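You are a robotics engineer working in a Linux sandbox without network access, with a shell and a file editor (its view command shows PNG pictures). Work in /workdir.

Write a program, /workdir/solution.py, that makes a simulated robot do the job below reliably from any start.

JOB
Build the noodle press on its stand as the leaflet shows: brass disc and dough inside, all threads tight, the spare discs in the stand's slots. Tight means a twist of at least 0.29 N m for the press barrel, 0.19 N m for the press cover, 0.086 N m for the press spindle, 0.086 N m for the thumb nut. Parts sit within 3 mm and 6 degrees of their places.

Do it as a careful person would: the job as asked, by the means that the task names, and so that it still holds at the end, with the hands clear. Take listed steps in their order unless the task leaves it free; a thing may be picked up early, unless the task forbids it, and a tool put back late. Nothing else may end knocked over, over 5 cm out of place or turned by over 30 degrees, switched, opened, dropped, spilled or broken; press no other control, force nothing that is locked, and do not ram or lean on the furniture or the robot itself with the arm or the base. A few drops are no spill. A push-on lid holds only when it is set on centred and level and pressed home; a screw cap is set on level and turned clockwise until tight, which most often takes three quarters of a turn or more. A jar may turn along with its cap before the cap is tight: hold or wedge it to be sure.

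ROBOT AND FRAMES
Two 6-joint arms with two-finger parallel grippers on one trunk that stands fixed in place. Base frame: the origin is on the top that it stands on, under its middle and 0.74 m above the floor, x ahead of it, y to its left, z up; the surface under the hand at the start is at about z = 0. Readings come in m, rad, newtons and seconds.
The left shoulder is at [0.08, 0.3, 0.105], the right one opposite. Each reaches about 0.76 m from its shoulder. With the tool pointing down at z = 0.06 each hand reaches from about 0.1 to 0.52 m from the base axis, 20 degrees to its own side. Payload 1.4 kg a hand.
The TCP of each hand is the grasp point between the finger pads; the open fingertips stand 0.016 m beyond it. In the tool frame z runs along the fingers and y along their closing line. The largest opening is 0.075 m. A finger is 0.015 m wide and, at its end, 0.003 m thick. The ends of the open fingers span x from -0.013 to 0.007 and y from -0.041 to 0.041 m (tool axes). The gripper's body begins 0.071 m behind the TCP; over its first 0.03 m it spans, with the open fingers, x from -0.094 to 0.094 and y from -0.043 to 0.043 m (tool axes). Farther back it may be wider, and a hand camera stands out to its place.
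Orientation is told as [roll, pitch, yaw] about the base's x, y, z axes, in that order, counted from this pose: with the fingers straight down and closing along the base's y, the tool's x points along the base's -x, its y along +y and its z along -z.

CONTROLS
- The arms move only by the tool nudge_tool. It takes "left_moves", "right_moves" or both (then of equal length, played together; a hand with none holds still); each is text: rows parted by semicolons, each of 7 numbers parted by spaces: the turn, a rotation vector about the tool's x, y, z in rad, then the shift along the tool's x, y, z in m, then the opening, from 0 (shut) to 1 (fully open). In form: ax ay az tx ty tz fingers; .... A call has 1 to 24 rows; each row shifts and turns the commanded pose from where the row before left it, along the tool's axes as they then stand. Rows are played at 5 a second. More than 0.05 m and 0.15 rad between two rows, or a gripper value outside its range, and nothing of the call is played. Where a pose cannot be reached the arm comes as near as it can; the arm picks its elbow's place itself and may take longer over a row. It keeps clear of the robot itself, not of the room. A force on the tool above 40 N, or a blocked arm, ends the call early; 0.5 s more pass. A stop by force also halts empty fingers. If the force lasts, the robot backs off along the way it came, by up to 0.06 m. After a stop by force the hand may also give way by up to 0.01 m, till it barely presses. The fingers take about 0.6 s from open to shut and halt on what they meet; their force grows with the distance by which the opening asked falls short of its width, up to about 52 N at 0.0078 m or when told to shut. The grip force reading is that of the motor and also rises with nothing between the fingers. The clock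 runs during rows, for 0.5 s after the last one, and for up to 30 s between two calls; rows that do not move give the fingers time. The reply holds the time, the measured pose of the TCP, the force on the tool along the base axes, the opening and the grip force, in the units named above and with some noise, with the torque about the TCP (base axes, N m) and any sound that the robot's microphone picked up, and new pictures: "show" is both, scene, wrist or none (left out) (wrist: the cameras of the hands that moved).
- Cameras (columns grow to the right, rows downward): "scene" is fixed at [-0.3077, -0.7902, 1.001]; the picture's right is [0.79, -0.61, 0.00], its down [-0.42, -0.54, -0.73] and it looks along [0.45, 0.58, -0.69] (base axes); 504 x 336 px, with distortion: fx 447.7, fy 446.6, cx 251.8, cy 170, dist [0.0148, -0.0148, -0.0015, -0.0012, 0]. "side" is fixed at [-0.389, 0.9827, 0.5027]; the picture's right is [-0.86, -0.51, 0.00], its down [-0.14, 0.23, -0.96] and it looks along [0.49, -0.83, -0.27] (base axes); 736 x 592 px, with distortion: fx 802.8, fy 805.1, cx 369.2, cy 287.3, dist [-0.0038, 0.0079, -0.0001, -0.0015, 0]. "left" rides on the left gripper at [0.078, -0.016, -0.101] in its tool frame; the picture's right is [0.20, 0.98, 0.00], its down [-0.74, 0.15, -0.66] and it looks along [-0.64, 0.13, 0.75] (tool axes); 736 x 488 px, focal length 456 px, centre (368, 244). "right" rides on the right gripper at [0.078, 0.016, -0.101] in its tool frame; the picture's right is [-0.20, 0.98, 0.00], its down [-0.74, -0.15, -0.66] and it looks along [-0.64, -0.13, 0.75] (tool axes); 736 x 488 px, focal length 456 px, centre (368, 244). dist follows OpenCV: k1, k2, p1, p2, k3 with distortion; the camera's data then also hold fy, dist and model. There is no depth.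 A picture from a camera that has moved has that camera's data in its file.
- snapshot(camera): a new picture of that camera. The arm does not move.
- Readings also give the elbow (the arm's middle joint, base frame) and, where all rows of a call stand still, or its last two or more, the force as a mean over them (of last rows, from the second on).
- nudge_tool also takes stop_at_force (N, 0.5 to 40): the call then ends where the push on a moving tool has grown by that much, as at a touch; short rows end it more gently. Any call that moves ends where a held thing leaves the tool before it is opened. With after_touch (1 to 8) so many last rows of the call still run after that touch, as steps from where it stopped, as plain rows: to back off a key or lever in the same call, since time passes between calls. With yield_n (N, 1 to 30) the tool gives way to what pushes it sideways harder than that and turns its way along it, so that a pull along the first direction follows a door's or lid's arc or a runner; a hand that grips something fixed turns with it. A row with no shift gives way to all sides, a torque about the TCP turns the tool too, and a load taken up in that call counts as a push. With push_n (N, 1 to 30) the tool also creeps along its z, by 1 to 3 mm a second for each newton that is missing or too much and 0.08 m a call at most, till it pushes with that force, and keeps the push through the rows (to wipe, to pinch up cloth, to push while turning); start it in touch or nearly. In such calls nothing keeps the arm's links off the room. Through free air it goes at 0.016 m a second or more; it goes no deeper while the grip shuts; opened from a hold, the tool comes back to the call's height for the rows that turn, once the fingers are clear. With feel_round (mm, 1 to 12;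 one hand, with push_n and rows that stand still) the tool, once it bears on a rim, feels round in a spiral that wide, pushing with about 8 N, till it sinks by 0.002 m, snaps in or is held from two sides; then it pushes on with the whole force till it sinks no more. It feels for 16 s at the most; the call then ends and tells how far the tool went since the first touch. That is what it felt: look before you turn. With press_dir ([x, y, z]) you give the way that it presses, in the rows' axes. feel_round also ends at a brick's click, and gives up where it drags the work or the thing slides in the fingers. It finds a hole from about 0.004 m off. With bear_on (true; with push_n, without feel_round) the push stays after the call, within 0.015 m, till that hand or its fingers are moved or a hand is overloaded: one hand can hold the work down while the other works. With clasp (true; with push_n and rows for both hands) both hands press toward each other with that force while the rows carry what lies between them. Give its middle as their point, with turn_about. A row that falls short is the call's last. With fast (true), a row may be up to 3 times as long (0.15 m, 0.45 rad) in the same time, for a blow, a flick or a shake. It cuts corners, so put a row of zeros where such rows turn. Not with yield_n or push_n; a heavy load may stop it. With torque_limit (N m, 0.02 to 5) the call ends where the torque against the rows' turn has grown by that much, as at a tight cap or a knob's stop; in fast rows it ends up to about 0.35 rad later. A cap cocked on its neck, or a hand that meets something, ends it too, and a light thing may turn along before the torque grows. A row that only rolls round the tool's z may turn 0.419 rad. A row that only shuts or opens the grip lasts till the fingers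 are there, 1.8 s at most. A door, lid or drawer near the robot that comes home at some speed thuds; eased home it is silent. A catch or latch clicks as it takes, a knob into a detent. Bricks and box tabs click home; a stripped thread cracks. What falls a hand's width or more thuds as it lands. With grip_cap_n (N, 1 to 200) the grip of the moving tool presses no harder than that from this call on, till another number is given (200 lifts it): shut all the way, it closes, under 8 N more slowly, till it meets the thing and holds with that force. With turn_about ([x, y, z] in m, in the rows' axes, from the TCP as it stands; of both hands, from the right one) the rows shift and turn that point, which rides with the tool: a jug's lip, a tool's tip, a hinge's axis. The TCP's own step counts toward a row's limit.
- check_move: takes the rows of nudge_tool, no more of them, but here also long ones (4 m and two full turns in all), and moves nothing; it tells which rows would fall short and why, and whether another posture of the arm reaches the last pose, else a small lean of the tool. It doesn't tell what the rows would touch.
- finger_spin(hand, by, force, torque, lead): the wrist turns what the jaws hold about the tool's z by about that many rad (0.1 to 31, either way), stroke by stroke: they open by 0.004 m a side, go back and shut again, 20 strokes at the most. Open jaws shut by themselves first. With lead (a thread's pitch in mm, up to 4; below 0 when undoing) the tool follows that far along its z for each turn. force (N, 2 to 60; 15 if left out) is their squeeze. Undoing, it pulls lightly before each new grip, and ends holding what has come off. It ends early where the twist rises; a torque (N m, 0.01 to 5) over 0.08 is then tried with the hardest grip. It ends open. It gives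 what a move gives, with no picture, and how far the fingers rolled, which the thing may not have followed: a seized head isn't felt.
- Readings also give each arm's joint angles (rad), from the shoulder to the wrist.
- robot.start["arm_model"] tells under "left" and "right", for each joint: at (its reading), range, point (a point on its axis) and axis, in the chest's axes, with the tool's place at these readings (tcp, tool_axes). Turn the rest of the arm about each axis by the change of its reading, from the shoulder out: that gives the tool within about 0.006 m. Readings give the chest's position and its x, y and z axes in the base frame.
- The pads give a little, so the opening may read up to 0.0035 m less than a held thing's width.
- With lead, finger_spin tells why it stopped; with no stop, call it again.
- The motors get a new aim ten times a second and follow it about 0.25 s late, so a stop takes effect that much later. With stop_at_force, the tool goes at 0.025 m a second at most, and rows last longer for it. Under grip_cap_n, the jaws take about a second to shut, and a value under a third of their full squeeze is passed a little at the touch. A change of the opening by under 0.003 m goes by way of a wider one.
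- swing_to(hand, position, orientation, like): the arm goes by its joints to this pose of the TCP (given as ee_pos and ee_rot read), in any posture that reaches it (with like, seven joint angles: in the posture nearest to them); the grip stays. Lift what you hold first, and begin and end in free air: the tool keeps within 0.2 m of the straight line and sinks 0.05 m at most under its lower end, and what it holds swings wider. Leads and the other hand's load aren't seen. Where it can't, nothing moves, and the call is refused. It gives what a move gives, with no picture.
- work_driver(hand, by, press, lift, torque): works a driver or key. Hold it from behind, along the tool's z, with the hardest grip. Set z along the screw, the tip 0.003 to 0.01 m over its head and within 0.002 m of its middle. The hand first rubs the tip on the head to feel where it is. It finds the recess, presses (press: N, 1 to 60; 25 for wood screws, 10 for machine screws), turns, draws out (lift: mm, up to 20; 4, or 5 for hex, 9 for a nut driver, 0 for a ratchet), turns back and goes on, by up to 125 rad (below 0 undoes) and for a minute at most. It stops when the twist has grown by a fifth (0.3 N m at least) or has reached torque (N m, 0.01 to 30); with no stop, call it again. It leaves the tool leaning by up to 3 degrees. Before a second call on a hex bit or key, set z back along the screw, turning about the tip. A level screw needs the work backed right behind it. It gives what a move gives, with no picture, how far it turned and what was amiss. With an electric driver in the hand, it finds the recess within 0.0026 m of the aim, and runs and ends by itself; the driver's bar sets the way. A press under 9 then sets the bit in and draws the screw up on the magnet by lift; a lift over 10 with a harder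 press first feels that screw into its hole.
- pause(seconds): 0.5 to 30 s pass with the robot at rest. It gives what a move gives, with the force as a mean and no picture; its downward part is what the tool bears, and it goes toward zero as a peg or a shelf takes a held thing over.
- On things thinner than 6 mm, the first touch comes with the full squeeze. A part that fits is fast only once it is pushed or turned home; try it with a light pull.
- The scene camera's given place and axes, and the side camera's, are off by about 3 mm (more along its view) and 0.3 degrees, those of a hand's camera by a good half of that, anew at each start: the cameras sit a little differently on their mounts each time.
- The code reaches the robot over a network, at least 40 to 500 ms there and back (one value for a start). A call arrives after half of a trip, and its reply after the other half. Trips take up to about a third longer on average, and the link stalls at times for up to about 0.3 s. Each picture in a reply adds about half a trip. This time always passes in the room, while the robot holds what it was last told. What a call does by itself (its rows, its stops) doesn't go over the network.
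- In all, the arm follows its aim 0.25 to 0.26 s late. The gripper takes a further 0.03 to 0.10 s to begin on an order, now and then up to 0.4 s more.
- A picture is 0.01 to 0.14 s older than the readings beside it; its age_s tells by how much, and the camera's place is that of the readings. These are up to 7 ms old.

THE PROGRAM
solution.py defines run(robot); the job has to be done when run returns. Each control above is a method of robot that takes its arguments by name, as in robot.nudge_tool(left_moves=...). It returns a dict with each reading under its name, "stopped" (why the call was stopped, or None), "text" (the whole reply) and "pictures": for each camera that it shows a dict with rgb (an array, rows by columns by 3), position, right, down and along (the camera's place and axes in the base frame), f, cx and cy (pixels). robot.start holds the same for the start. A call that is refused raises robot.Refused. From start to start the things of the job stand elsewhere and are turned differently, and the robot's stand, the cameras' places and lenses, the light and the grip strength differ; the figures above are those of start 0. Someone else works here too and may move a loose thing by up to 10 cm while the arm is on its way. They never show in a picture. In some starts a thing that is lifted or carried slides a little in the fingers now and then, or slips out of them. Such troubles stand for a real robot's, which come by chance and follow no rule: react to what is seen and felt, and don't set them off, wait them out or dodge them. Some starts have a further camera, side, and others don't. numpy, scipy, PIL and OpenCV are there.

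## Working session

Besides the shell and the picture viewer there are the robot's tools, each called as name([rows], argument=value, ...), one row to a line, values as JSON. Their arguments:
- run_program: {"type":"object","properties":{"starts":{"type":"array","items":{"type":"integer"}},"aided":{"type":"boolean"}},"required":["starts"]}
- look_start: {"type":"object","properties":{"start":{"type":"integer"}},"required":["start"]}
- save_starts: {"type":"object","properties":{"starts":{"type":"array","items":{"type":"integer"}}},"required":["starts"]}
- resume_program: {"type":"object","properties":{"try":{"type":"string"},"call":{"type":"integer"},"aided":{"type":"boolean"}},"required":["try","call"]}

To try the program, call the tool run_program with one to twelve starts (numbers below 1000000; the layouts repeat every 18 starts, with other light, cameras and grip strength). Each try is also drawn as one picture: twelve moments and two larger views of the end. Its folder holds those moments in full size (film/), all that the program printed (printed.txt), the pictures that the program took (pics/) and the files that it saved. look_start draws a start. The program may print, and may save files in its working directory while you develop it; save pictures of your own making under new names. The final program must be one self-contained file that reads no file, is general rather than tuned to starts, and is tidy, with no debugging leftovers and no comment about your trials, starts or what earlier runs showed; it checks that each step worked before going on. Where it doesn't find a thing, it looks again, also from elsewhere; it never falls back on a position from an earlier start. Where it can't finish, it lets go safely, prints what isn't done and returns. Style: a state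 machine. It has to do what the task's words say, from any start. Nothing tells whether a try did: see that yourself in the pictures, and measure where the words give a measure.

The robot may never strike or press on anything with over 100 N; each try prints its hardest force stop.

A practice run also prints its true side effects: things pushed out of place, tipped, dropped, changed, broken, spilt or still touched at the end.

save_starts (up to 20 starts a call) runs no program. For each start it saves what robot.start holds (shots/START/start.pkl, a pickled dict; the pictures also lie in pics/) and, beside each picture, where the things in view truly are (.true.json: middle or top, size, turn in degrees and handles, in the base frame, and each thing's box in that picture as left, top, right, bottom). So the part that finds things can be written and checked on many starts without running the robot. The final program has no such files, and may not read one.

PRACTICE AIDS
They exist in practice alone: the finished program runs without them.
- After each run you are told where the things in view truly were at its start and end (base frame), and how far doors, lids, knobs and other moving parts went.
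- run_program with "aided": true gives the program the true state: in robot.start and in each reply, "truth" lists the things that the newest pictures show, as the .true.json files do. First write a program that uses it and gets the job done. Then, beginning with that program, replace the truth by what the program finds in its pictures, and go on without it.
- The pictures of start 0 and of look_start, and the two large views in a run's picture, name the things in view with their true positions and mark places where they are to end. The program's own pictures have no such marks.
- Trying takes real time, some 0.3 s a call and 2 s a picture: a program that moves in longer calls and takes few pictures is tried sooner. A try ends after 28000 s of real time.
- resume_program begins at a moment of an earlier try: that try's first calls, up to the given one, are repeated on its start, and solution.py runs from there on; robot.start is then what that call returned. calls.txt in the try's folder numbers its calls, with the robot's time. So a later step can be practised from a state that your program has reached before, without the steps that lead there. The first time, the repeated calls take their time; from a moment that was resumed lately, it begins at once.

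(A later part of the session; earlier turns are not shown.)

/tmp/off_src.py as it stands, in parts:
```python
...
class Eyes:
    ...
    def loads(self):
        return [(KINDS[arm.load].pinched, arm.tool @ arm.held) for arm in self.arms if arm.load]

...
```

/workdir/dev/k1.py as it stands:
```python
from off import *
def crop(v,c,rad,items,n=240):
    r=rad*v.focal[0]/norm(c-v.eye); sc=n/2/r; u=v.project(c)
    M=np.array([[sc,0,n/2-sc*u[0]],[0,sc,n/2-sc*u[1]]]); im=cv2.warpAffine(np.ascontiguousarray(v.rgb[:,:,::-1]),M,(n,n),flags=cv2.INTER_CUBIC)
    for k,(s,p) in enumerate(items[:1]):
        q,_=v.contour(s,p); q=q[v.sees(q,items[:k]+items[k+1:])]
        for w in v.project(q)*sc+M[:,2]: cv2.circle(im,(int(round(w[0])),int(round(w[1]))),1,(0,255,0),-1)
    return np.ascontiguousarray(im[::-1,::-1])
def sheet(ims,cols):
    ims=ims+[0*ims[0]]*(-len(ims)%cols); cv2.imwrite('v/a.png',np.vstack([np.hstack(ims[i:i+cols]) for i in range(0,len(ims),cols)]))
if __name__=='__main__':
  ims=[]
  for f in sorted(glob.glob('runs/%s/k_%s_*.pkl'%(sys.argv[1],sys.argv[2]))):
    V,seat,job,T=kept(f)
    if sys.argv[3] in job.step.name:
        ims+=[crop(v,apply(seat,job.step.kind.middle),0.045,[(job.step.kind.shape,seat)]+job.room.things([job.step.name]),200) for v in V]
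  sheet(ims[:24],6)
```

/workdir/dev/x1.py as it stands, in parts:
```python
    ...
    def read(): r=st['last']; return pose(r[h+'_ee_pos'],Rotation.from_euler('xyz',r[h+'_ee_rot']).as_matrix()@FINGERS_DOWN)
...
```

```bash
cd /workdir; for r in 99 105; do echo == $r; grep -n "!!" runs/033_start$r/log.txt | cut -c1-160 | head; awk '/== tighten/{f=1} /== check/{f=0} f' runs/033_start$r/log.txt | grep -E "==|twist|TRUTH" | cut -c1-230 | sed -e 's/\[[ 0-9-]*\] yaw/ /g' -e 's/tilt 0//g' | paste - - | cut -c1-200; done
```

```text
== 99
74:  98   141   !! MOVED six-sided ring [0.222, 0.198, 0.02] [0.221, 0.2, 0.052] 30.00 0
136: 139   194   !! MOVED brass disc [0.299, 0.065, 0.021] [0.3, 0.064, 0.048] -90.00 1
193: 176   239   !! MOVED press barrel [0.316, 0.23, 0.043] [0.314, 0.231, 0.071] -91.00 1
267: 246   373   !! stopped in row 5 (right hand): the torque grew by the amount asked; the commanded pose is now the measured one
319: 281   414   !! MOVED dough roll [0.129, -0.002, 0.028] [0.128, -0.004, 0.058] -149.00 0
379: 332   472   !! MOVED piston [0.388, 0.062, 0.024] [0.386, 0.06, 0.049] -144.00 1
439: 380   529   !! MOVED press cover [0.245, -0.29, 0.025] [0.245, -0.292, 0.056] -156.00 1
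512: 448   661   !! stopped in row 14 (right hand): the torque grew by the amount asked; the commanded pose is now the measured one
569: 486   708   !! MOVED press spindle [0.375, -0.355, 0.064] [0.375, -0.355, 0.105] -90.00 1
684: 602   950   !! stopped in row 9 (left hand): the torque grew by the amount asked; the commanded pose is now the measured one
 251   378 == tighten press barrel real 541	 254   383 twist 2 -0.02 [-0.1, 0.4, 5.9] 1.26
 254   383   TRUTH  barrel   84  s stand   -90  ed ring   -30  spindle   -90  s cover   -156 t	 255   384 twist 4 0.12 [-1.8, -1.4, 5.9] 2.50
 255   384   TRUTH  barrel   83  s stand   -90  ed ring   -31  spindle   -90  s cover   -156 t	 256   385 twist 6 0.16 [-0.9, -1.8, 5.8] 4.55
 256   385   TRUTH  barrel   81  s stand   -90  ed ring   -33  spindle   -90  s cover   -156 t	 257   386 twist 8 0.23 [2.3, 0.5, 8.4] 6.15
 257   386   TRUTH  barrel   80  s stand   -90  ed ring   -34  spindle   -90  s cover   -156 t	 258   387 twist 10 0.33 [1.3, -0.1, 7.8] 7.28
 258   387   TRUTH  barrel   79  s stand   -90  ed ring   -34  spindle   -90  s cover   -156 t	 259   388 twist 12 0.41 [1.2, 0.7, 7.6] 8.99
 259   388   TRUTH  barrel   77  s stand   -90  ed ring   -34  spindle   -90  s cover   -156 t	 260   388 twist 14 0.47 [0.5, -1.0, 8.1] 10.42
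 260   388   TRUTH  barrel   76  s stand   -90  ed ring   -34  spindle   -90  s cover   -156 t	 261   389 twist 16 0.57 [0.3, -0.3, 8.5] 11.50
 261   389   TRUTH  barrel   75  s stand   -90  ed ring   -34  spindle   -90  s cover   -156 t	 262   390 twist 18 0.76 [0.4, -0.7, 7.0] 12.76
 262   390   TRUTH  barrel   74  s stand   -90  ed ring   -34  spindle   -90  s cover   -156 t	 453   667 == tighten press cover real 872
 456   671 twist 2 0.12 [2.4, 0.6, 4.8] 0.84	 456   671   TRUTH s cover   84  s stand   -90  ed ring   -34  spindle   -90  s cover   84 
 457   672 twist 4 0.19 [3.0, 0.3, 6.5] 2.57	 457   672   TRUTH s cover   82  s stand   -90  ed ring   -34  spindle   -90  s cover   82 
 458   673 twist 6 0.26 [2.4, 1.2, 5.0] 4.18	 458   673   TRUTH s cover   80  s stand   -90  ed ring   -34  spindle   -90  s cover   80 
 459   674 twist 8 0.28 [3.0, 0.3, 4.7] 6.19	 459   674   TRUTH s cover   78  s stand   -90  ed ring   -34  spindle   -90  s cover   78 
 460   675 twist 10 0.25 [2.2, 0.1, 6.6] 8.04	 460   675   TRUTH s cover   76  s stand   -90  ed ring   -34  spindle   -90  s cover   76 
 461   676 twist 12 0.34 [1.7, -1.3, 5.7] 9.77	 461   676   TRUTH s cover   75  s stand   -90  ed ring   -34  spindle   -90  s cover   75 
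 462   677 twist 14 0.36 [3.6, 0.2, 5.4] 11.85	 462   677   TRUTH s cover   73  s stand   -90  ed ring   -34  spindle   -90  s cover   73 
 463   678 twist 16 0.38 [2.4, -1.1, 5.8] 13.53	 463   678   TRUTH s cover   71  s stand   -90  ed ring   -34  spindle   -90  s cover   71 
 464   679 twist 18 0.40 [2.1, -0.6, 5.4] 15.53	 464   679   TRUTH s cover   69  s stand   -90  ed ring   -34  spindle   -90  s cover   69 
 465   680 twist 20 0.39 [1.8, 0.5, 6.0] 17.75	 465   680   TRUTH s cover   67  s stand   -90  ed ring   -34  spindle   -90  s cover   67 
 466   681 twist 22 0.46 [3.0, -0.6, 6.2] 19.06	 466   681   TRUTH s cover   65  s stand   -90  ed ring   -34  spindle   -90  s cover   65 
 607   955 == tighten press spindle real 1196	 610   960 twist 0.80 0.04 [1.1, -2.2, 3.4] 0.28
 610   960   TRUTH spindle   -11  s stand   -90  ed ring   -34  spindle   -11  s cover   65 	 611   960 twist 1.60 0.09 [0.8, -4.4, 4.3] 1.11
 611   960   TRUTH spindle   -12  s stand   -90  ed ring   -34  spindle   -12  s cover   65 	 612   961 twist 2.40 0.02 [1.7, -3.2, 3.0] 1.74
 612   961   TRUTH spindle   -13  s stand   -90  ed ring   -34  spindle   -13  s cover   65 	 613   962 twist 3.20 0.09 [1.3, -3.7, 3.0] 3.05
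 613   962   TRUTH spindle   -14  s stand   -90  ed ring   -34  spindle   -14  s cover   65 	 614   963 twist 4.00 0.04 [-0.4, -1.2, 2.2] 3.63
 614   963   TRUTH spindle   -14  s stand   -90  ed ring   -34  spindle   -14  s cover   65 	 615   964 twist 4.80 0.08 [1.1, -1.9, 3.6] 4.30
 615   964   TRUTH spindle   -15  s stand   -90  ed ring   -34  spindle   -15  s cover   65 	 616   965 twist 5.60 0.08 [-1.0, -0.9, 2.3] 4.92
 616   965   TRUTH spindle   -16  s stand   -90  ed ring   -34  spindle   -16  s cover   65 	 617   966 twist 6.40 0.06 [-2.3, 0.2, 2.0] 6.22
 617   966   TRUTH spindle   -17  s stand   -90  ed ring   -34  spindle   -17  s cover   65 	 618   967 twist 7.20 0.07 [0.0, -1.7, 1.4] 6.62
 618   967   TRUTH spindle   -17  s stand   -90  ed ring   -34  spindle   -17  s cover   65 	 619   968 twist 8.00 0.06 [-0.4, -1.8, 2.7] 7.64
 619   968   TRUTH spindle   -18  s stand   -90  ed ring   -34  spindle   -18  s cover   65 	 620   969 twist 8.80 0.08 [0.0, -1.5, 2.4] 8.15
 620   969   TRUTH spindle   -19  s stand   -90  ed ring   -34  spindle   -19  s cover   65 	 621   970 twist 9.60 0.07 [0.8, -2.7, 2.5] 8.77
 621   970   TRUTH spindle   -19  s stand   -90  ed ring   -34  spindle   -19  s cover   65 	 622   971 twist 10.40 0.07 [2.3, -4.2, 3.4] 9.95
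 622   971   TRUTH spindle   -21  s stand   -90  ed ring   -34  spindle   -21  s cover   65 	 623   972 twist 11.20 0.07 [1.7, -2.3, 2.4] 10.42
 623   972   TRUTH spindle   -21  s stand   -90  ed ring   -34  spindle   -21  s cover   65 	 624   972 twist 12.00 0.07 [0.8, -2.6, 2.2] 11.34
 624   972   TRUTH spindle   -22  s stand   -90  ed ring   -34  spindle   -22  s cover   65 	 625   974 twist 12.80 0.12 [0.5, -2.0, 1.9] 12.13
 625   974   TRUTH spindle   -23  s stand   -90  ed ring   -34  spindle   -23  s cover   65 	 626   974 twist 13.60 0.04 [0.9, -2.5, 3.1] 12.86
 626   974   TRUTH spindle   -23  s stand   -90  ed ring   -34  spindle   -23  s cover   65 	 627   975 twist 14.40 0.04 [1.9, -2.5, 3.7] 13.95
 627   975   TRUTH spindle   -25  s stand   -90  ed ring   -34  spindle   -25  s cover   65 	 628   976 twist 15.20 0.08 [-0.3, -2.4, 2.8] 14.63
 628   976   TRUTH spindle   -25  s stand   -90  ed ring   -34  spindle   -25  s cover   65 	 629   977 twist 16.00 0.05 [0.2, -2.7, 2.8] 15.32
 629   977   TRUTH spindle   -26  s stand   -90  ed ring   -34  spindle   -26  s cover   65 	 632   982 == screw press spindle real 1239
 636   987   TRUTH spindle   -27  s stand   -90 	 641   992 == tighten press spindle real 1254
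 644   996 twist 0.80 0.07 [1.0, -4.7, 4.3] -0.26	 644   996   TRUTH spindle   -27  s stand   -90  ed ring   -34  spindle   -27  s cover   65 
 645   997 twist 1.60 0.06 [0.3, -3.5, 2.6] 0.95	 645   997   TRUTH spindle   -28  s stand   -90  ed ring   -34  spindle   -28  s cover   65 
 646   998 twist 2.40 0.06 [1.6, -2.5, 3.1] 1.20	 646   998   TRUTH spindle   -28  s stand   -90  ed ring   -34  spindle   -28  s cover   65 
 647   999 twist 3.20 0.04 [0.1, -2.4, 2.8] 2.20	 647   999   TRUTH spindle   -29  s stand   -90  ed ring   -34  spindle   -29  s cover   65 
 648  1000 twist 4.00 0.05 [0.1, -2.6, 2.1] 2.90	 648  1000   TRUTH spindle   -30  s stand   -90  ed ring   -34  spindle   -30  s cover   65 
 649  1001 twist 4.80 0.08 [1.4, -2.4, 2.6] 4.12	 649  1001   TRUTH spindle   -31  s stand   -90  ed ring   -34  spindle   -31  s cover   65 
 650  1002 twist 5.60 0.02 [0.7, -2.7, 2.8] 4.71	 650  1002   TRUTH spindle   -32  s stand   -90  ed ring   -34  spindle   -32  s cover   65 
 651  1003 twist 6.40 0.01 [1.0, -3.7, 4.1] 5.83	 651  1003   TRUTH spindle   -33  s stand   -90  ed ring   -34  spindle   -33  s cover   65 
 652  1004 twist 7.20 0.06 [0.1, -2.5, 3.0] 6.67	 652  1004   TRUTH spindle   -34  s stand   -90  ed ring   -34  spindle   -34  s cover   65 
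 653  1005 twist 8.00 0.06 [0.6, -2.6, 2.3] 7.24	 653  1005   TRUTH spindle   -34  s stand   -90  ed ring   -34  spindle   -34  s cover   65 
 654  1006 twist 8.80 0.05 [-0.1, -2.7, 3.2] 7.87	 654  1006   TRUTH spindle   -35  s stand   -90  ed ring   -34  spindle   -35  s cover   65 
 655  1007 twist 9.60 0.01 [-0.1, -2.2, 3.1] 8.55	 655  1007   TRUTH spindle   -36  s stand   -90  ed ring   -34  spindle   -36  s cover   65 
 656  1008 twist 10.40 0.04 [0.5, -3.1, 1.9] 9.62	 656  1008   TRUTH spindle   -37  s stand   -90  ed ring   -34  spindle   -37  s cover   65 
 657  1008 twist 11.20 0.10 [0.6, -2.7, 1.9] 10.20	 657  1008   TRUTH spindle   -37  s stand   -90  ed ring   -34  spindle   -37  s cover   65 
 658  1009 twist 12.00 0.05 [-1.3, -0.4, 1.0] 11.17	 658  1009   TRUTH spindle   -38  s stand   -90  ed ring   -34  spindle   -38  s cover   65 
 659  1010 twist 12.80 0.07 [2.5, -3.1, 3.6] 11.78	 659  1010   TRUTH spindle   -39  s stand   -90  ed ring   -34  spindle   -39  s cover   65 
 660  1011 twist 13.60 0.05 [-0.1, -1.6, 2.1] 12.75	 660  1011   TRUTH spindle   -40  s stand   -90  ed ring   -34  spindle   -40  s cover   65 
 661  1012 twist 14.40 0.12 [0.0, -0.1, 2.2] 13.38	 661  1012   TRUTH spindle   -40  s stand   -90  ed ring   -34  spindle   -40  s cover   65 
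 662  1013 twist 15.20 0.09 [-2.0, 0.5, 0.9] 14.39	 662  1013   TRUTH spindle   -41  s stand   -90  ed ring   -34  spindle   -41  s cover   65 
 663  1014 twist 16.00 0.08 [0.0, -0.7, 2.2] 15.08	 663  1014   TRUTH spindle   -42  s stand   -90  ed ring   -34  spindle   -42  s cover   65 
 666  1018 == screw press spindle real 1294	 670  1024   TRUTH spindle   -39  s stand   -90 
 675  1030 == tighten press spindle real 1307	 678  1034 twist 0.80 0.06 [0.1, -4.4, 3.4] 0.03
 678  1034   TRUTH spindle   -39  s stand   -90  ed ring   -31  spindle   -39  s cover   68 	 679  1035 twist 1.60 0.05 [1.2, -3.1, 3.0] 1.10
 679  1035   TRUTH spindle   -40  s stand   -90  ed ring   -31  spindle   -40  s cover   68 	 680  1036 twist 2.40 0.06 [-0.6, -0.1, 0.3] 1.57
 680  1036   TRUTH spindle   -41  s stand   -90  ed ring   -31  spindle   -41  s cover   68 	 681  1036 twist 3.20 0.06 [1.8, -3.3, 1.8] 2.51
 681  1036   TRUTH spindle   -42  s stand   -90  ed ring   -31  spindle   -42  s cover   68 	 682  1037 twist 4.00 0.11 [0.6, -2.8, 3.0] 3.60
 682  1037   TRUTH spindle   -43  s stand   -90  ed ring   -31  spindle   -43  s cover   68 	 683  1038 twist 4.80 0.02 [0.5, -2.7, 3.6] 4.01
 683  1038   TRUTH spindle   -43  s stand   -90  ed ring   -31  spindle   -43  s cover   68 	 684  1039 twist 5.60 0.08 [0.3, -1.3, 2.1] 4.91
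 684  1039   TRUTH spindle   -44  s stand   -90  ed ring   -31  spindle   -44  s cover   68 	 685  1040 twist 6.40 0.06 [0.3, -3.3, 3.0] 5.82
 685  1040   TRUTH spindle   -45  s stand   -90  ed ring   -31  spindle   -45  s cover   68 	 686  1041 twist 7.20 0.08 [-0.2, -2.2, 1.4] 6.04
 686  1041   TRUTH spindle   -45  s stand   -90  ed ring   -31  spindle   -45  s cover   68 	 687  1042 twist 8.00 0.09 [0.5, -0.1, 1.2] 7.12
 687  1042   TRUTH spindle   -46  s stand   -90  ed ring   -31  spindle   -46  s cover   68 	 688  1043 twist 8.80 0.11 [-0.9, -0.2, 1.3] 7.79
 688  1043   TRUTH spindle   -47  s stand   -90  ed ring   -31  spindle   -47  s cover   68 	 689  1044 twist 9.60 0.07 [-0.7, -0.7, 1.3] 8.70
 689  1044   TRUTH spindle   -48  s stand   -90  ed ring   -31  spindle   -48  s cover   68 	 690  1045 twist 10.40 0.08 [0.4, -2.5, 3.5] 9.58
 690  1045   TRUTH spindle   -49  s stand   -90  ed ring   -31  spindle   -49  s cover   68 	 691  1046 twist 11.20 0.12 [0.1, -2.6, 1.8] 10.64
 691  1046   TRUTH spindle   -50  s stand   -90  ed ring   -31  spindle   -50  s cover   68 	 692  1047 twist 12.00 0.05 [0.9, -3.1, 1.2] 11.10
 692  1047   TRUTH spindle   -50  s stand   -90  ed ring   -31  spindle   -50  s cover   68 	 693  1048 twist 12.80 0.16 [-0.6, -3.0, 3.7] 11.82
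 693  1048   TRUTH spindle   -51  s stand   -90  ed ring   -31  spindle   -51  s cover   68 	 694  1048 twist 13.60 0.15 [0.6, -3.1, 2.8] 12.63
 694  1048   TRUTH spindle   -52  s stand   -90  ed ring   -32  spindle   -52  s cover   67 	 695  1049 twist 14.40 0.22 [-0.7, -1.3, 2.2] 13.69
 695  1049   TRUTH spindle   -53  s stand   -90  ed ring   -33  spindle   -53  s cover   66 	 696  1050 twist 15.20 0.21 [0.0, -3.3, 1.1] 14.45
 696  1050   TRUTH spindle   -54  s stand   -90  ed ring   -34  spindle   -54  s cover   66 	 697  1051 twist 16.00 0.21 [-0.1, -1.3, 0.3] 14.66
 697  1051   TRUTH spindle   -54  s stand   -90  ed ring   -34  spindle   -54  s cover   65 	 700  1056 == screw press spindle real 1353
 704  1062   TRUTH spindle   -51  s stand   -90 	 709  1067 == tighten press spindle real 1369
 712  1072 twist 0.80 0.08 [0.9, -4.3, 3.3] 0.08	 712  1072   TRUTH spindle   -52  s stand   -90  ed ring   -32  spindle   -52  s cover   67 
 713  1073 twist 1.60 0.01 [-0.1, -2.4, 4.0] 0.97	 713  1073   TRUTH spindle   -53  s stand   -90  ed ring   -33  spindle   -53  s cover   67 
 714  1074 twist 2.40 0.06 [1.2, -2.8, 3.4] 1.58	 714  1074   TRUTH spindle   -53  s stand   -90  ed ring   -34  spindle   -53  s cover   66 
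 715  1075 twist 3.20 -0.01 [-0.2, -1.2, 5.4] 2.42	 715  1075   TRUTH spindle   -54  s stand   -90  ed ring   -34  spindle   -54  s cover   65 
 716  1076 twist 4.00 0.03 [0.0, -1.7, 5.7] 3.30	 716  1076   TRUTH spindle   -54  s stand   -90  ed ring   -34  spindle   -54  s cover   65 
 717  1076 twist 4.80 0.23 [0.2, -4.2, 3.7] 3.87	 717  1076   TRUTH spindle   -54  s stand   -90  ed ring   -34  spindle   -54  s cover   65 
 718  1077 twist 5.60 0.16 [0.4, -3.0, 2.4] 4.72	 718  1077   TRUTH spindle   -54  s stand   -91  ed ring   -34  spindle   -54  s cover   65 
 719  1078 twist 6.40 0.25 [-0.2, -3.7, 3.9] 5.23	 719  1078   TRUTH spindle   -54  s stand   -91  ed ring   -34  spindle   -54  s cover   65 
 720  1079 twist 7.20 0.30 [-0.1, -2.4, 3.1] 5.82	 720  1079   TRUTH spindle   -54  s stand   -91  ed ring   -34  spindle   -54  s cover   65 
1047  1656 == tighten thumb nut real 2127	1050  1660 twist 0.80 0.02 [0.4, -1.5, 0.5] 0.39
1050  1660   TRUTH umb nut   37  s stand   -91  ed ring   -34  spindle   -53  s cover   66 	1051  1661 twist 1.60 0.04 [1.4, -0.2, 3.8] 0.92
1051  1661   TRUTH umb nut   37  s stand   -91  ed ring   -34  spindle   -53  s cover   66 	1052  1662 twist 2.40 0.13 [2.9, -1.2, 3.9] 1.50
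1052  1662   TRUTH umb nut   37  s stand   -91  ed ring   -34  spindle   -53  s cover   66 	1053  1663 twist 3.20 0.11 [1.0, -0.3, 4.5] 2.31
1053  1663   TRUTH umb nut   36  s stand   -91  ed ring   -34  spindle   -53  s cover   66 	1054  1664 twist 4.00 0.09 [2.4, -0.8, 3.8] 3.17
1054  1664   TRUTH umb nut   35  s stand   -91  ed ring   -34  spindle   -54  s cover   65 	1055  1665 twist 4.80 0.10 [2.4, -0.8, 4.2] 3.86
< truncated lines 113-191 >
... 142] ya
 484   650 twist 26 0.62 [1.4, -2.3, 5.6] 22.97	 484   650   TRUTH s cover   27  s stand   -90  ed ring   -94  spindle   -90  s cover [ 380 -125  116  142] ya
 623   912 == tighten press spindle real 1227	 626   917 twist 0.80 0.08 [3.9, -1.8, 4.5] 0.09
 626   917   TRUTH spindle   -10  s stand   -90  ed ring   -92  spindle   -10  s cover [ 380 -124  116  142] y	 627   917 twist 1.60 0.09 [2.5, 0.3, 3.8] 0.77
 627   917   TRUTH spindle   -11  s stand   -90  ed ring   -92  spindle   -11  s cover [ 379 -125  116  142] y	 628   918 twist 2.40 0.05 [1.1, -1.4, 2.8] 1.56
 628   918   TRUTH spindle   -12  s stand   -90  ed ring   -92  spindle   -12  s cover [ 380 -124  116  142] y	 629   919 twist 3.20 0.02 [2.2, 0.0, 3.2] 2.24
 629   919   TRUTH spindle   -12  s stand   -90  ed ring   -92  spindle   -12  s cover [ 380 -124  116  142] y	 630   920 twist 4.00 0.09 [2.4, -0.4, 3.0] 3.13
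 630   920   TRUTH spindle   -13  s stand   -90  ed ring   -92  spindle   -13  s cover [ 379 -124  116  142] y	 631   921 twist 4.80 0.09 [1.6, -0.8, 3.5] 3.81
 631   921   TRUTH spindle   -14  s stand   -90  ed ring   -92  spindle   -14  s cover [ 380 -124  116  142] y	 632   921 twist 5.60 0.04 [2.3, 0.3, 2.6] 4.70
 632   921   TRUTH spindle   -15  s stand   -90  ed ring   -92  spindle   -15  s cover [ 379 -124  116  142] y	 633   922 twist 6.40 0.06 [1.3, -0.4, 3.4] 5.48
 633   922   TRUTH spindle   -16  s stand   -90  ed ring   -92  spindle   -16  s cover [ 380 -124  116  142] y	 634   923 twist 7.20 0.09 [2.2, 0.6, 3.8] 6.42
 634   923   TRUTH spindle   -17  s stand   -90  ed ring   -92  spindle   -17  s cover [ 379 -124  116  142] y	 635   924 twist 8.00 0.07 [0.9, -0.4, 4.0] 7.16
 635   924   TRUTH spindle   -17  s stand   -90  ed ring   -92  spindle   -17  s cover [ 380 -124  116  142] y	 636   925 twist 8.80 0.11 [0.2, -1.4, 2.0] 8.12
 636   925   TRUTH spindle   -18  s stand   -90  ed ring   -92  spindle   -18  s cover [ 380 -124  116  142] y	 637   925 twist 9.60 0.06 [0.4, -0.4, 1.8] 8.73
 637   925   TRUTH spindle   -19  s stand   -90  ed ring   -92  spindle   -19  s cover [ 380 -124  116  142] y	 638   926 twist 10.40 0.08 [0.9, -0.8, 3.8] 9.52
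 638   926   TRUTH spindle   -20  s stand   -90  ed ring   -92  spindle   -20  s cover [ 380 -124  116  142] y	 639   927 twist 11.20 0.07 [0.7, -1.2, 2.1] 10.47
 639   927   TRUTH spindle   -21  s stand   -90  ed ring   -92  spindle   -21  s cover [ 380 -124  116  142] y	 640   928 twist 12.00 0.07 [0.6, -0.3, 1.9] 11.03
 640   928   TRUTH spindle   -21  s stand   -90  ed ring   -92  spindle   -21  s cover [ 380 -124  116  142] y	 641   929 twist 12.80 0.05 [0.4, -1.3, 1.3] 12.12
 641   929   TRUTH spindle   -22  s stand   -90  ed ring   -92  spindle   -22  s cover [ 380 -124  116  142] y	 642   929 twist 13.60 0.08 [0.7, -1.2, 1.7] 13.05
 642   929   TRUTH spindle   -23  s stand   -90  ed ring   -92  spindle   -23  s cover [ 380 -124  116  142] y	 643   930 twist 14.40 0.06 [0.8, -1.8, 2.7] 13.78
 643   930   TRUTH spindle   -24  s stand   -90  ed ring   -92  spindle   -24  s cover [ 380 -124  116  142] y	 644   931 twist 15.20 0.09 [0.1, 0.7, 2.0] 14.40
 644   931   TRUTH spindle   -25  s stand   -90  ed ring   -92  spindle   -25  s cover [ 380 -124  116  142] y	 645   932 twist 16.00 0.08 [0.8, -0.1, 2.2] 15.18
 645   932   TRUTH spindle   -25  s stand   -90  ed ring   -92  spindle   -25  s cover [ 380 -124  116  142] y	 648   936 == screw press spindle real 1262
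 652   942   TRUTH spindle   -24  s stand   -90 	 657   948 == tighten press spindle real 1278
 660   952 twist 0.80 0.09 [2.0, -1.6, 3.9] -0.18	 660   952   TRUTH spindle   -24  s stand   -90  ed ring   -91  spindle   -24  s cover [ 380 -124  116  142] y
 661   952 twist 1.60 0.06 [1.8, -1.3, 4.1] 0.58	 661   952   TRUTH spindle   -25  s stand   -90  ed ring   -91  spindle   -25  s cover [ 380 -124  116  142] y
 662   953 twist 2.40 0.11 [1.2, 0.1, 2.7] 1.49	 662   953   TRUTH spindle   -26  s stand   -90  ed ring   -91  spindle   -26  s cover [ 380 -124  116  142] y
 663   954 twist 3.20 0.09 [2.2, 0.4, 2.9] 2.27	 663   954   TRUTH spindle   -27  s stand   -90  ed ring   -91  spindle   -27  s cover [ 380 -124  116  142] y
 664   955 twist 4.00 0.09 [1.3, 0.2, 3.7] 3.16	 664   955   TRUTH spindle   -28  s stand   -90  ed ring   -91  spindle   -28  s cover [ 380 -124  116  142] y
 665   956 twist 4.80 0.11 [1.8, 0.0, 5.2] 3.82	 665   956   TRUTH spindle   -28  s stand   -90  ed ring   -91  spindle   -28  s cover [ 380 -124  116  142] y
 666   956 twist 5.60 0.04 [2.2, -0.2, 4.3] 4.89	 666   956   TRUTH spindle   -30  s stand   -90  ed ring   -91  spindle   -30  s cover [ 380 -124  116  142] y
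 667   957 twist 6.40 0.09 [0.3, -1.1, 3.3] 5.57	 667   957   TRUTH spindle   -30  s stand   -90  ed ring   -91  spindle   -30  s cover [ 380 -124  116  142] y
 668   958 twist 7.20 0.08 [1.4, 0.2, 3.1] 6.46	 668   958   TRUTH spindle   -31  s stand   -90  ed ring   -91  spindle   -31  s cover [ 380 -124  116  142] y
 669   959 twist 8.00 0.07 [1.6, -1.0, 4.2] 7.35	 669   959   TRUTH spindle   -32  s stand   -90  ed ring   -91  spindle   -32  s cover [ 380 -124  116  142] y
 670   960 twist 8.80 0.07 [2.2, -1.3, 3.7] 8.13	 670   960   TRUTH spindle   -33  s stand   -90  ed ring   -91  spindle   -33  s cover [ 380 -124  116  142] y
 671   960 twist 9.60 0.10 [2.2, 0.4, 2.6] 8.97	 671   960   TRUTH spindle   -34  s stand   -90  ed ring   -91  spindle   -34  s cover [ 380 -124  116  142] y
 672   961 twist 10.40 0.06 [2.0, 0.6, 4.3] 9.48	 672   961   TRUTH spindle   -34  s stand   -90  ed ring   -91  spindle   -34  s cover [ 380 -124  116  142] y
 673   962 twist 11.20 0.08 [2.3, -0.2, 3.1] 10.55	 673   962   TRUTH spindle   -35  s stand   -90  ed ring   -91  spindle   -35  s cover [ 380 -124  116  142] y
 674   963 twist 12.00 0.08 [0.1, -2.4, 1.9] 11.21	 674   963   TRUTH spindle   -36  s stand   -90  ed ring   -91  spindle   -36  s cover [ 380 -124  116  142] y
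 675   964 twist 12.80 0.07 [-1.2, -1.5, 2.0] 12.00	 675   964   TRUTH spindle   -37  s stand   -90  ed ring   -91  spindle   -37  s cover [ 380 -124  116  142] y
 676   965 twist 13.60 0.08 [-0.1, -1.7, 0.9] 12.90	 676   965   TRUTH spindle   -38  s stand   -90  ed ring   -91  spindle   -38  s cover [ 380 -124  116  142] y
 677   965 twist 14.40 0.09 [3.4, 0.5, 3.4] 13.69	 677   965   TRUTH spindle   -38  s stand   -90  ed ring   -91  spindle   -38  s cover [ 380 -124  116  142] y
 678   966 twist 15.20 0.11 [2.0, 0.7, 5.0] 14.47	 678   966   TRUTH spindle   -39  s stand   -90  ed ring   -91  spindle   -39  s cover [ 380 -124  116  142] y
 679   967 twist 16.00 0.09 [-0.4, -0.4, -0.3] 15.25	 679   967   TRUTH spindle   -40  s stand   -90  ed ring   -91  spindle   -40  s cover [ 380 -124  116  142] y
 682   972 == screw press spindle real 1320	 686   976   TRUTH spindle   -39  s stand   -90 
 691   983 == tighten press spindle real 1336	 694   987 twist 0.80 0.03 [2.7, 0.7, 2.4] -0.18
 694   987   TRUTH spindle   -39  s stand   -90  ed ring   -90  spindle   -39  s cover [ 379 -125  116  142] y	 695   988 twist 1.60 0.02 [1.4, -0.1, 4.0] 0.53
 695   988   TRUTH spindle   -39  s stand   -90  ed ring   -91  spindle   -39  s cover [ 379 -125  116  142] y	 696   989 twist 2.40 0.07 [0.8, -0.8, 3.5] 1.27
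 696   989   TRUTH spindle   -40  s stand   -90  ed ring   -91  spindle   -40  s cover [ 379 -125  116  142] y	 697   990 twist 3.20 0.08 [1.5, -0.3, 3.0] 1.89
 697   990   TRUTH spindle   -41  s stand   -90  ed ring   -91  spindle   -41  s cover [ 379 -125  116  142] y	 698   990 twist 4.00 0.05 [1.9, 0.5, 2.7] 3.22
 698   990   TRUTH spindle   -42  s stand   -90  ed ring   -91  spindle   -42  s cover [ 379 -125  116  142] y	 699   991 twist 4.80 0.05 [1.1, -0.4, 3.0] 3.94
 699   991   TRUTH spindle   -43  s stand   -90  ed ring   -91  spindle   -43  s cover [ 379 -125  116  142] y	 700   992 twist 5.60 0.07 [0.6, -1.5, 4.6] 4.67
 700   992   TRUTH spindle   -44  s stand   -90  ed ring   -91  spindle   -44  s cover [ 379 -125  116  142] y	 701   993 twist 6.40 0.07 [1.8, -1.7, 4.1] 5.56
 701   993   TRUTH spindle   -44  s stand   -90  ed ring   -91  spindle   -44  s cover [ 379 -125  116  142] y	 702   994 twist 7.20 0.05 [1.4, -0.7, 3.8] 6.30
 702   994   TRUTH spindle   -45  s stand   -90  ed ring   -91  spindle   -45  s cover [ 379 -125  116  142] y	 703   994 twist 8.00 0.06 [2.0, -1.2, 3.6] 7.13
 703   994   TRUTH spindle   -46  s stand   -90  ed ring   -91  spindle   -46  s cover [ 379 -125  116  142] y	 704   995 twist 8.80 0.06 [1.3, -0.7, 4.1] 7.92
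 704   995   TRUTH spindle   -47  s stand   -90  ed ring   -91  spindle   -47  s cover [ 379 -125  116  142] y	 705   996 twist 9.60 0.10 [2.1, -0.3, 3.2] 8.92
 705   996   TRUTH spindle   -48  s stand   -90  ed ring   -91  spindle   -48  s cover [ 379 -125  116  142] y	 706   997 twist 10.40 0.08 [2.2, -0.8, 3.5] 9.53
 706   997   TRUTH spindle   -48  s stand   -90  ed ring   -91  spindle   -48  s cover [ 379 -125  116  142] y	 707   998 twist 11.20 0.05 [1.5, 0.2, 2.9] 10.32
 707   998   TRUTH spindle   -49  s stand   -90  ed ring   -91  spindle   -49  s cover [ 379 -125  116  142] y	 708   998 twist 12.00 0.05 [0.8, -1.4, 3.7] 11.22
 708   998   TRUTH spindle   -50  s stand   -90  ed ring   -91  spindle   -50  s cover [ 379 -125  116  142] y	 709   999 twist 12.80 0.06 [1.9, -1.7, 3.6] 11.78
 709   999   TRUTH spindle   -51  s stand   -90  ed ring   -91  spindle   -51  s cover [ 379 -125  116  142] y	 710  1000 twist 13.60 0.20 [1.5, -0.8, 3.3] 12.47
 710  1000   TRUTH spindle   -51  s stand   -90  ed ring   -92  spindle   -51  s cover [ 379 -125  116  142] y	 711  1001 twist 14.40 0.23 [1.7, -1.4, 2.9] 13.31
 711  1001   TRUTH spindle   -52  s stand   -90  ed ring   -92  spindle   -52  s cover [ 379 -125  116  142] y	 712  1002 twist 15.20 0.15 [2.7, 0.2, 3.5] 14.00
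 712  1002   TRUTH spindle   -52  s stand   -90  ed ring   -93  spindle   -52  s cover [ 380 -125  116  142] y	 713  1002 twist 16.00 0.18 [3.2, -0.8, 3.4] 14.72
 713  1002   TRUTH spindle   -53  s stand   -90  ed ring   -94  spindle   -53  s cover [ 380 -125  116  142] y	 716  1007 == screw press spindle real 1375
 720  1012   TRUTH spindle   -51  s stand   -90 	 725  1018 == tighten press spindle real 1393
 728  1022 twist 0.80 0.04 [1.7, 0.2, 3.6] 0.02	 728  1022   TRUTH spindle   -51  s stand   -90  ed ring   -92  spindle   -51  s cover [ 379 -125  117  143] y
 729  1023 twist 1.60 0.09 [2.0, 0.1, 4.3] 0.86	 729  1023   TRUTH spindle   -52  s stand   -90  ed ring   -93  spindle   -52  s cover [ 379 -125  116  143] y
 730  1024 twist 2.40 0.08 [0.4, -4.3, 7.2] 1.65	 730  1024   TRUTH spindle   -53  s stand   -90  ed ring   -93  spindle   -53  s cover [ 380 -125  116  142] y
 731  1025 twist 3.20 0.07 [0.6, 0.0, 5.1] 2.59	 731  1025   TRUTH spindle   -54  s stand   -90  ed ring   -94  spindle   -54  s cover [ 380 -125  116  142] y
 732  1026 twist 4.00 0.14 [1.8, -0.4, 2.9] 3.22	 732  1026   TRUTH spindle   -54  s stand   -91  ed ring   -94  spindle   -54  s cover [ 380 -125  117  143] y
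 733  1026 twist 4.80 0.12 [3.8, 0.7, 2.0] 3.86	 733  1026   TRUTH spindle   -54  s stand   -91  ed ring   -94  spindle   -54  s cover [ 380 -125  116  143] y
 734  1027 twist 5.60 0.09 [1.6, -1.6, 4.7] 4.44	 734  1027   TRUTH spindle   -54  s stand   -91  ed ring   -95  spindle   -54  s cover [ 381 -125  116  142] y
 735  1028 twist 6.40 0.22 [4.1, -0.7, 4.8] 5.58	 735  1028   TRUTH spindle   -55  s stand   -91  ed ring   -95  spindle   -55  s cover [ 381 -125  116  143] y
 736  1029 twist 7.20 0.31 [3.6, -1.7, 2.2] 6.00	 736  1029   TRUTH spindle   -55  s stand   -91  ed ring   -95  spindle   -55  s cover [ 381 -125  116  142] y
 987  1466 == tighten thumb nut real 2054	 990  1470 twist 0.80 0.07 [2.1, 0.1, 3.3] -0.57
 990  1470   TRUTH umb nut   -15  s stand   -91  ed ring   -93  spindle   -53  s cover [ 381 -125  117  143] y	 991  1471 twist 1.60 0.09 [2.8, -0.4, 4.5] -0.04
 991  1471   TRUTH umb nut   -15  s stand   -91  ed ring   -94  spindle   -53  s cover [ 381 -125  116  143] y	 992  1472 twist 2.40 0.13 [1.8, -0.3, 3.6] 0.64
 992  1472   TRUTH umb nut   -16  s stand   -91  ed ring   -94  spindle   -53  s cover [ 381 -125  116  143] y	 993  1472 twist 3.20 0.12 [1.9, -0.6, 4.3] 1.62
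 993  1472   TRUTH umb nut   -17  s stand   -91  ed ring   -94  spindle   -53  s cover [ 381 -125  116  143] y	 994  1473 twist 4.00 0.14 [1.3, -0.9, 3.3] 2.36
 994  1473   TRUTH umb nut   -18  s stand   -91  ed ring   -94  spindle   -53  s cover [ 381 -125  116  143] y	 995  1474 twist 4.80 0.15 [1.2, -0.1, 4.1] 3.30
 995  1474   TRUTH umb nut   -19  s stand   -91  ed ring   -94  spindle   -53  s cover [ 381 -125  116  143] y	 996  1475 twist 5.60 0.12 [2.8, 0.0, 3.5] 3.97
 996  1475   TRUTH umb nut   -20  s stand   -91  ed ring   -94  spindle   -53  s cover [ 381 -125  116  143] y	 997  1476 twist 6.40 0.23 [0.8, -1.7, 3.4] 5.15
 997  1476   TRUTH umb nut   -21  s stand   -91  ed ring   -95  spindle   -54  s cover [ 381 -125  116  143] y	 998  1477 twist 7.20 0.12 [1.7, 0.1, 3.2] 5.78
 998  1477   TRUTH umb nut   -21  s stand   -91  ed ring   -95  spindle   -54  s cover [ 381 -125  117  143] y	 999  1477 twist 8.00 0.21 [3.3, -0.7, 5.3] 6.82
 999  1477   TRUTH umb nut   -22  s stand   -91  ed ring   -95  spindle   -54  s cover [ 381 -125  117  143] y	1000  1478 twist 8.80 0.15 [3.0, -1.1, 4.5] 7.35
1000  1478   TRUTH umb nut   -23  s stand   -91  ed ring   -95  spindle   -54  s cover [ 381 -125  117  143] y	1001  1479 twist 9.60 0.20 [3.3, -0.2, 5.2] 8.30
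1001  1479   TRUTH umb nut   -24  s stand   -91  ed ring   -95  spindle   -54  s cover [ 381 -125  117  143] y	1002  1480 twist 10.40 0.18 [1.6, -1.1, 5.1] 8.81
1002  1480   TRUTH umb nut   -24  s stand   -91  ed ring   -95  spindle   -54  s cover [ 381 -125  117  143] y	1003  1481 twist 11.20 0.19 [1.8, -0.6, 3.3] 9.72
1003  1481   TRUTH umb nut   -25  s stand   -91  ed ring   -95  spindle   -54  s cover [ 381 -125  117  143] y	1004  1481 twist 12.00 0.21 [1.9, -0.5, 3.9] 10.72
1004  1481   TRUTH umb nut   -26  s stand   -91  ed ring   -95  spindle   -54  s cover [ 381 -125  116  143] y	1005  1482 twist 12.80 0.20 [1.5, -0.8, 3.5] 11.12
1005  1482   TRUTH umb nut   -27  s stand   -91  ed ring   -95  spindle   -54  s cover [ 381 -125  116  143] y	1006  1483 twist 13.60 0.23 [1.7, 0.0, 4.7] 11.84
1006  1483   TRUTH umb nut   -27  s stand   -91  ed ring   -95  spindle   -54  s cover [ 381 -125  116  143] y	1007  1484 twist 14.40 0.21 [2.9, -0.9, 4.5] 12.64
1007  1484   TRUTH umb nut   -28  s stand   -91  ed ring   -95  spindle   -54  s cover [ 381 -125  116  143] y	1008  1485 twist 15.20 0.19 [1.9, -0.4, 3.3] 13.34
1008  1485   TRUTH umb nut   -29  s stand   -91  ed ring   -95  spindle   -54  s cover [ 381 -125  116  143] y	1009  1485 twist 16.00 0.29 [2.2, -0.2, 4.1] 14.10
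1009  1485   TRUTH umb nut   -30  s stand   -91  ed ring   -95  spindle   -54  s cover [ 381 -125  116  143] y	
```

```bash
cd /workdir; ls runs/033_start99 | grep -v -E "^(d[0-9]|state_|k_)" ; cat runs/033_start99/printed.txt | cut -c1-300 | head -20; grep -h "barrel \[" runs/033_start99/log.txt | sed -e 's/.* barrel \(\[[^]]*\] yaw [-0-9]*\).*/\1/' | uniq | tr '\n' ';' | cut -c1-1500
```

```text
calls.txt
film
film.png
log.txt
pics
printed.txt
sent.pkl
solution.py
Setback in regrip: the thumb nut isn't where it was
The press is built.
 176   239   !! MOVED press barrel [0.316, 0.23, 0.043] [0.314, 0.231, 0.071] -91.00 1;[331 -75  52 137] yaw -90;[330 -75  48 133] yaw -90;[329 -75  47 134] yaw -179;[330 -75  47 132] yaw 22;[330 -75  46 131] yaw -138;[330 -75  45 130] yaw 64;[330 -75  44 129] yaw -96;[330 -75  43 128] yaw 105;[331 -75  43 128] yaw 84;[331 -75  43 128] yaw 83;[330 -75  43 128] yaw 81;[330 -75  43 128] yaw 80;[330 -75  43 128] yaw 79;[330 -75  43 128] yaw 77;[330 -75  43 128] yaw 76;[330 -75  43 128] yaw 75;[330 -75  43 128] yaw 74;
```

```bash
cd /workdir/dev; cat off.py w2.py; cat q8.py | head -30
```

```text
# offline: from off import *; job,state=load('020_start34',582)
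import glob,os,sys,time
os.chdir('/workdir'); sys.path.insert(0,'/workdir/dev')
_src=''.join(open(f).read() for f in sorted(glob.glob('src/[1-8]*.py'))+['dev/harness.py'])
open("/tmp/off_src.py","w").write(_src); exec(compile(_src,"/tmp/off_src.py",'exec'),globals())
def dbg(*a): print(' '.join('%.2f'%x if isinstance(x,(float,np.floating)) else str(x) for x in a))
def show(*a,**k): pass
Arm.guarded=lambda s,p:False
def _follow(s,path): s.aim=path[-1]
_follow0=Arm.follow; Arm.follow=_follow
def load(run,n): return restore(open('runs/%s/state_%d.pkl'%(run,n),'rb').read())
import pickle,numpy as np,sys
def sent(run):
    o=[];f=open('/workdir/runs/%s/sent.pkl'%run,'rb')
    while True:
        try:o.append(pickle.load(f))
        except EOFError: return o
if __name__=='__main__':
  for s in (19,28,47,31,34,18,35,21):
    S=[x for x in sent('023_start%d'%s) if x[2]=='dough roll']
    print(s,' '.join('%.1f/%.1f'%(x[8]['grip_width']*1e3,x[8]['grasp_force']) for x in S[::2]))
from k1 import *
import off,json,re
from pic import pics
off.dbg=lambda *a:0
def states(run,pat): return [int(l[:4]) for l in open('runs/%s/log.txt'%run) if re.search(pat,l)]
def view(run,n,job,width=0.063):
    f=pics(run)[n]; p=json.load(open(f[:-4]+'.json')); p['rgb']=cv2.imread(f)[:,:,::-1]; v=View(p)
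    arm=[a for a in job.arms if a.hand in f.split('/')[-1]][0]
    tool=arm.calibration.tool(joints(arm.hand,v.camera@inv(arm.stated_mount))); v.camera=tool@arm.mount; mask_fingers(v,tool,width); return v
def unwrap(v,place,zs,half=60,n=120,r=23.25):
    e=apply(inv(place),v.eye); a=heading(e)+np.linspace(-half,half,n)*DEG
    P=np.stack(np.broadcast_arrays(r*MM*np.cos(a)[None],r*MM*np.sin(a)[None],zs[:,None]),-1)
    return cv2.remap(v.rgb,v.project(apply(place,P.reshape(-1,3))).reshape(len(zs),n,2).astype(np.float32),None,cv2.INTER_CUBIC)
if __name__=='__main__':
  ims=[]
  for run in ['024_start%d'%s for s in(41,42,44,48,45,38,53,51)]:
    job,_=load(run,states(run,'== pick press barrel')[-1]); n=states(run,'refit press barrel')
    v=view(run,n[-1],job); pl=job.room.places[BARREL]; K=KINDS[BARREL]
    pl=search([v],K.shape,pl,spread(2.5,1),apply(pl,K.middle)).place
    tip=apply(v.camera@inv(job.arms[0].mount),PAD)
    if apply(inv(pl),tip)[2]<0.04: pl=pl@turn_about(K.middle,np.pi*X)
    im=np.ascontiguousarray(unwrap(v,pl,(85-np.arange(-3,19,0.08))*MM,n=190)[:,:,::-1])
    for z in range(0,19,2): cv2.line(im,(0,int((z+3)/.08)),(8,int((z+3)/.08)),(0,0,255)); cv2.putText(im,str(z),(9,int((z+3)/.08)+4),0,.35,(0,0,255))
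    ims.append(im)
  for k in (0,1):
   for run in ['024_start%d'%s for s in(41,42,44,48,45,38,53,51)]:
    for f in sorted(glob.glob('runs/%s/k_aim_*.pkl'%run)):
        V,g,job,T=kept(f)
        if job.step.name==BARREL:
            v=V[min(k,len(V)-2)]; pl=search([v],K.shape,g,spread(2.5,1),g[:3,3]).place
```

```bash
cd /workdir/dev; cat > t1.py <<'E'
import pickle,zlib,glob,re,sys
for run in sorted(glob.glob('/workdir/runs/02[45]_*')+glob.glob('/workdir/runs/033_*')):
    L=open(run+'/log.txt').read().split('\n'); o=[]
    for i,l in enumerate(L):
        if '== check' in l and any(k in l for k in('barrel','cover','spindle','nut')):
            T=pickle.loads(zlib.decompress(open('%s/state_%d.pkl'%(run,int(l[:4])),'rb').read()))[-1]
            tw=[x.split()[4] for x in L[i-6:i] if ' twist ' in x][-1:]
            y=lambda n:T[n]['yaw']
            o.append('%s T%s b-r %d c-b %d'%(l.split()[5][:3],''.join(tw),(y('press barrel')-y('six-sided ring'))%360,(y('press cover')-y('press barrel'))%360))
    print(run[-12:],' | '.join(o))
E
python3 t1.py
```

```text
/024_start38 bar T0.67 b-r 247 c-b 145
/024_start41 
/024_start42 
/024_start44 
/024_start45 bar T0.65 b-r 110 c-b 128 | bar T0.69 b-r 110 c-b 128 | bar T0.71 b-r 109 c-b 129 | bar T0.74 b-r 108 c-b 130
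/024_start48 
/024_start51 bar T0.62 b-r 353 c-b 67
/024_start53 bar T0.63 b-r 204 c-b 34 | cov T0.53 b-r 204 c-b 350 | spi T0.29 b-r 204 c-b 351 | nut T0.28 b-r 204 c-b 351
/025_start59 
/025_start60 
/025_start62 
/025_start66 
/025_start68 
/025_start77 
/025_start78 
/025_start86 
033_start102 
033_start105 bar T0.62 b-r 357 c-b 63 | cov T0.62 b-r 356 c-b 125 | spi T0.31 b-r 356 c-b 125 | nut T0.29 b-r 356 c-b 125
/033_start92 bar T0.63 b-r 249 c-b 142
/033_start95 bar T0.66 b-r 234 c-b 84 | cov T0.72 b-r 233 c-b 335 | spi T0.35 b-r 233 c-b 335
/033_start96 bar T0.60 b-r 346 c-b 177 | cov T0.50 b-r 345 c-b 89 | spi T0.32 b-r 345 c-b 88 | nut T0.28 b-r 345 c-b 89
/033_start97 bar T0.60 b-r 318 c-b 142 | cov T0.67 b-r 318 c-b 62 | spi T0.28 b-r 317 c-b 62
/033_start98 bar T0.67 b-r 47 c-b 52 | cov T0.64 b-r 46 c-b 21 | spi T0.28 b-r 46 c-b 21
/033_start99 bar T0.76 b-r 108 c-b 130 | cov T0.46 b-r 108 c-b 351 | spi T0.30 b-r 108 c-b 351 | nut T0.36 b-r 108 c-b 351
```

```bash
cd /workdir/dev; cat > t2.py <<'E'
import glob,re,sys
for part in ('barrel','cover'):
  for run in sorted(glob.glob('/workdir/runs/024_*')+glob.glob('/workdir/runs/033_*')):
    L=open(run+'/log.txt').read().split('\n'); o=[]; on=False
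    for i,l in enumerate(L):
        if '==' in l:
            if on and 'check' in l: break
            on='tighten press '+part in l
            if on: o=[]
        if on and ' twist ' in l:
            y=[int(v) for v in re.findall(r'yaw (-?\d+)',L[i+1])]
            o.append(((y[0]-y[2])%360,float(l.split()[4])))
    if o: print(part,run[-8:],' '.join('%d:%d'%((a-o[-1][0]+180)%360-180,100*t) for a,t in o))
E
python3 t2.py
```

```text
barrel _start38 1:13 1:8 1:18 1:40 0:53 0:67
barrel _start41 38:15 36:19 34:11 32:15 30:14 28:12 26:11 24:11 22:17 20:13 18:13 16:19 14:12 12:12 10:10 8:7 6:9 4:21 2:15 0:16
barrel _start44 36:7 35:14 34:10 32:10 30:12 28:14 26:8 24:13 22:15 20:14 18:18 16:15 14:14 12:14 10:7 8:8 6:8 4:12 2:10 0:16
barrel _start45 9:12 8:19 7:22 5:26 4:41 2:41 1:55 0:65
barrel _start48 38:13 36:11 34:17 32:14 30:11 28:10 26:15 24:18 22:10 20:8 18:10 16:8 14:11 12:13 10:14 8:9 6:13 4:16 2:14 0:12
barrel _start51 5:24 5:20 4:30 2:42 1:52 0:62
barrel _start53 7:13 7:13 6:27 4:38 3:44 2:54 0:63
barrel start102 37:10 36:15 34:18 31:16 29:13 28:16 26:22 23:14 21:10 19:7 18:10 16:11 14:15 11:8 10:11 7:9 5:14 4:11 2:9 0:11
barrel start105 9:17 9:16 7:31 5:25 4:43 2:48 2:56 2:32 2:17 2:24 1:48 0:62
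barrel _start92 8:15 7:15 5:23 5:27 3:32 3:28 3:25 3:27 2:44 1:57 0:63
barrel _start95 4:15 4:24 4:38 3:43 2:46 2:26 2:41 1:54 0:66
barrel _start96 4:15 4:14 4:26 3:32 1:43 0:51 0:60
barrel _start97 10:4 9:10 9:16 7:20 6:35 4:32 3:44 1:56 0:60
barrel _start98 8:13 8:19 6:25 4:30 3:34 2:53 0:67
barrel _start99 6:-2 6:12 6:16 6:23 5:33 3:41 2:47 1:56 0:76
cover _start53 22:19 20:14 18:20 16:28 15:28 13:26 11:35 9:37 7:32 5:36 3:36 1:39 0:53
cover start105 21:14 19:23 18:24 17:25 15:26 13:22 11:37 9:32 7:33 5:35 3:35 1:32 0:62
cover _start95 20:13 19:23 18:26 16:23 14:31 12:30 10:30 8:31 7:36 4:22 2:38 1:44 0:72
cover _start96 16:20 16:26 14:28 12:25 11:28 9:28 7:33 5:34 3:34 1:32 0:50
cover _start97 20:12 19:23 18:19 15:22 14:28 12:25 10:26 8:32 6:43 4:36 2:37 0:40 0:67
cover _start98 14:11 14:21 12:32 11:28 9:30 7:32 5:34 3:35 1:38 0:64
cover _start99 19:12 17:19 15:26 13:28 11:25 10:34 8:36 6:38 4:40 2:39 0:46
```

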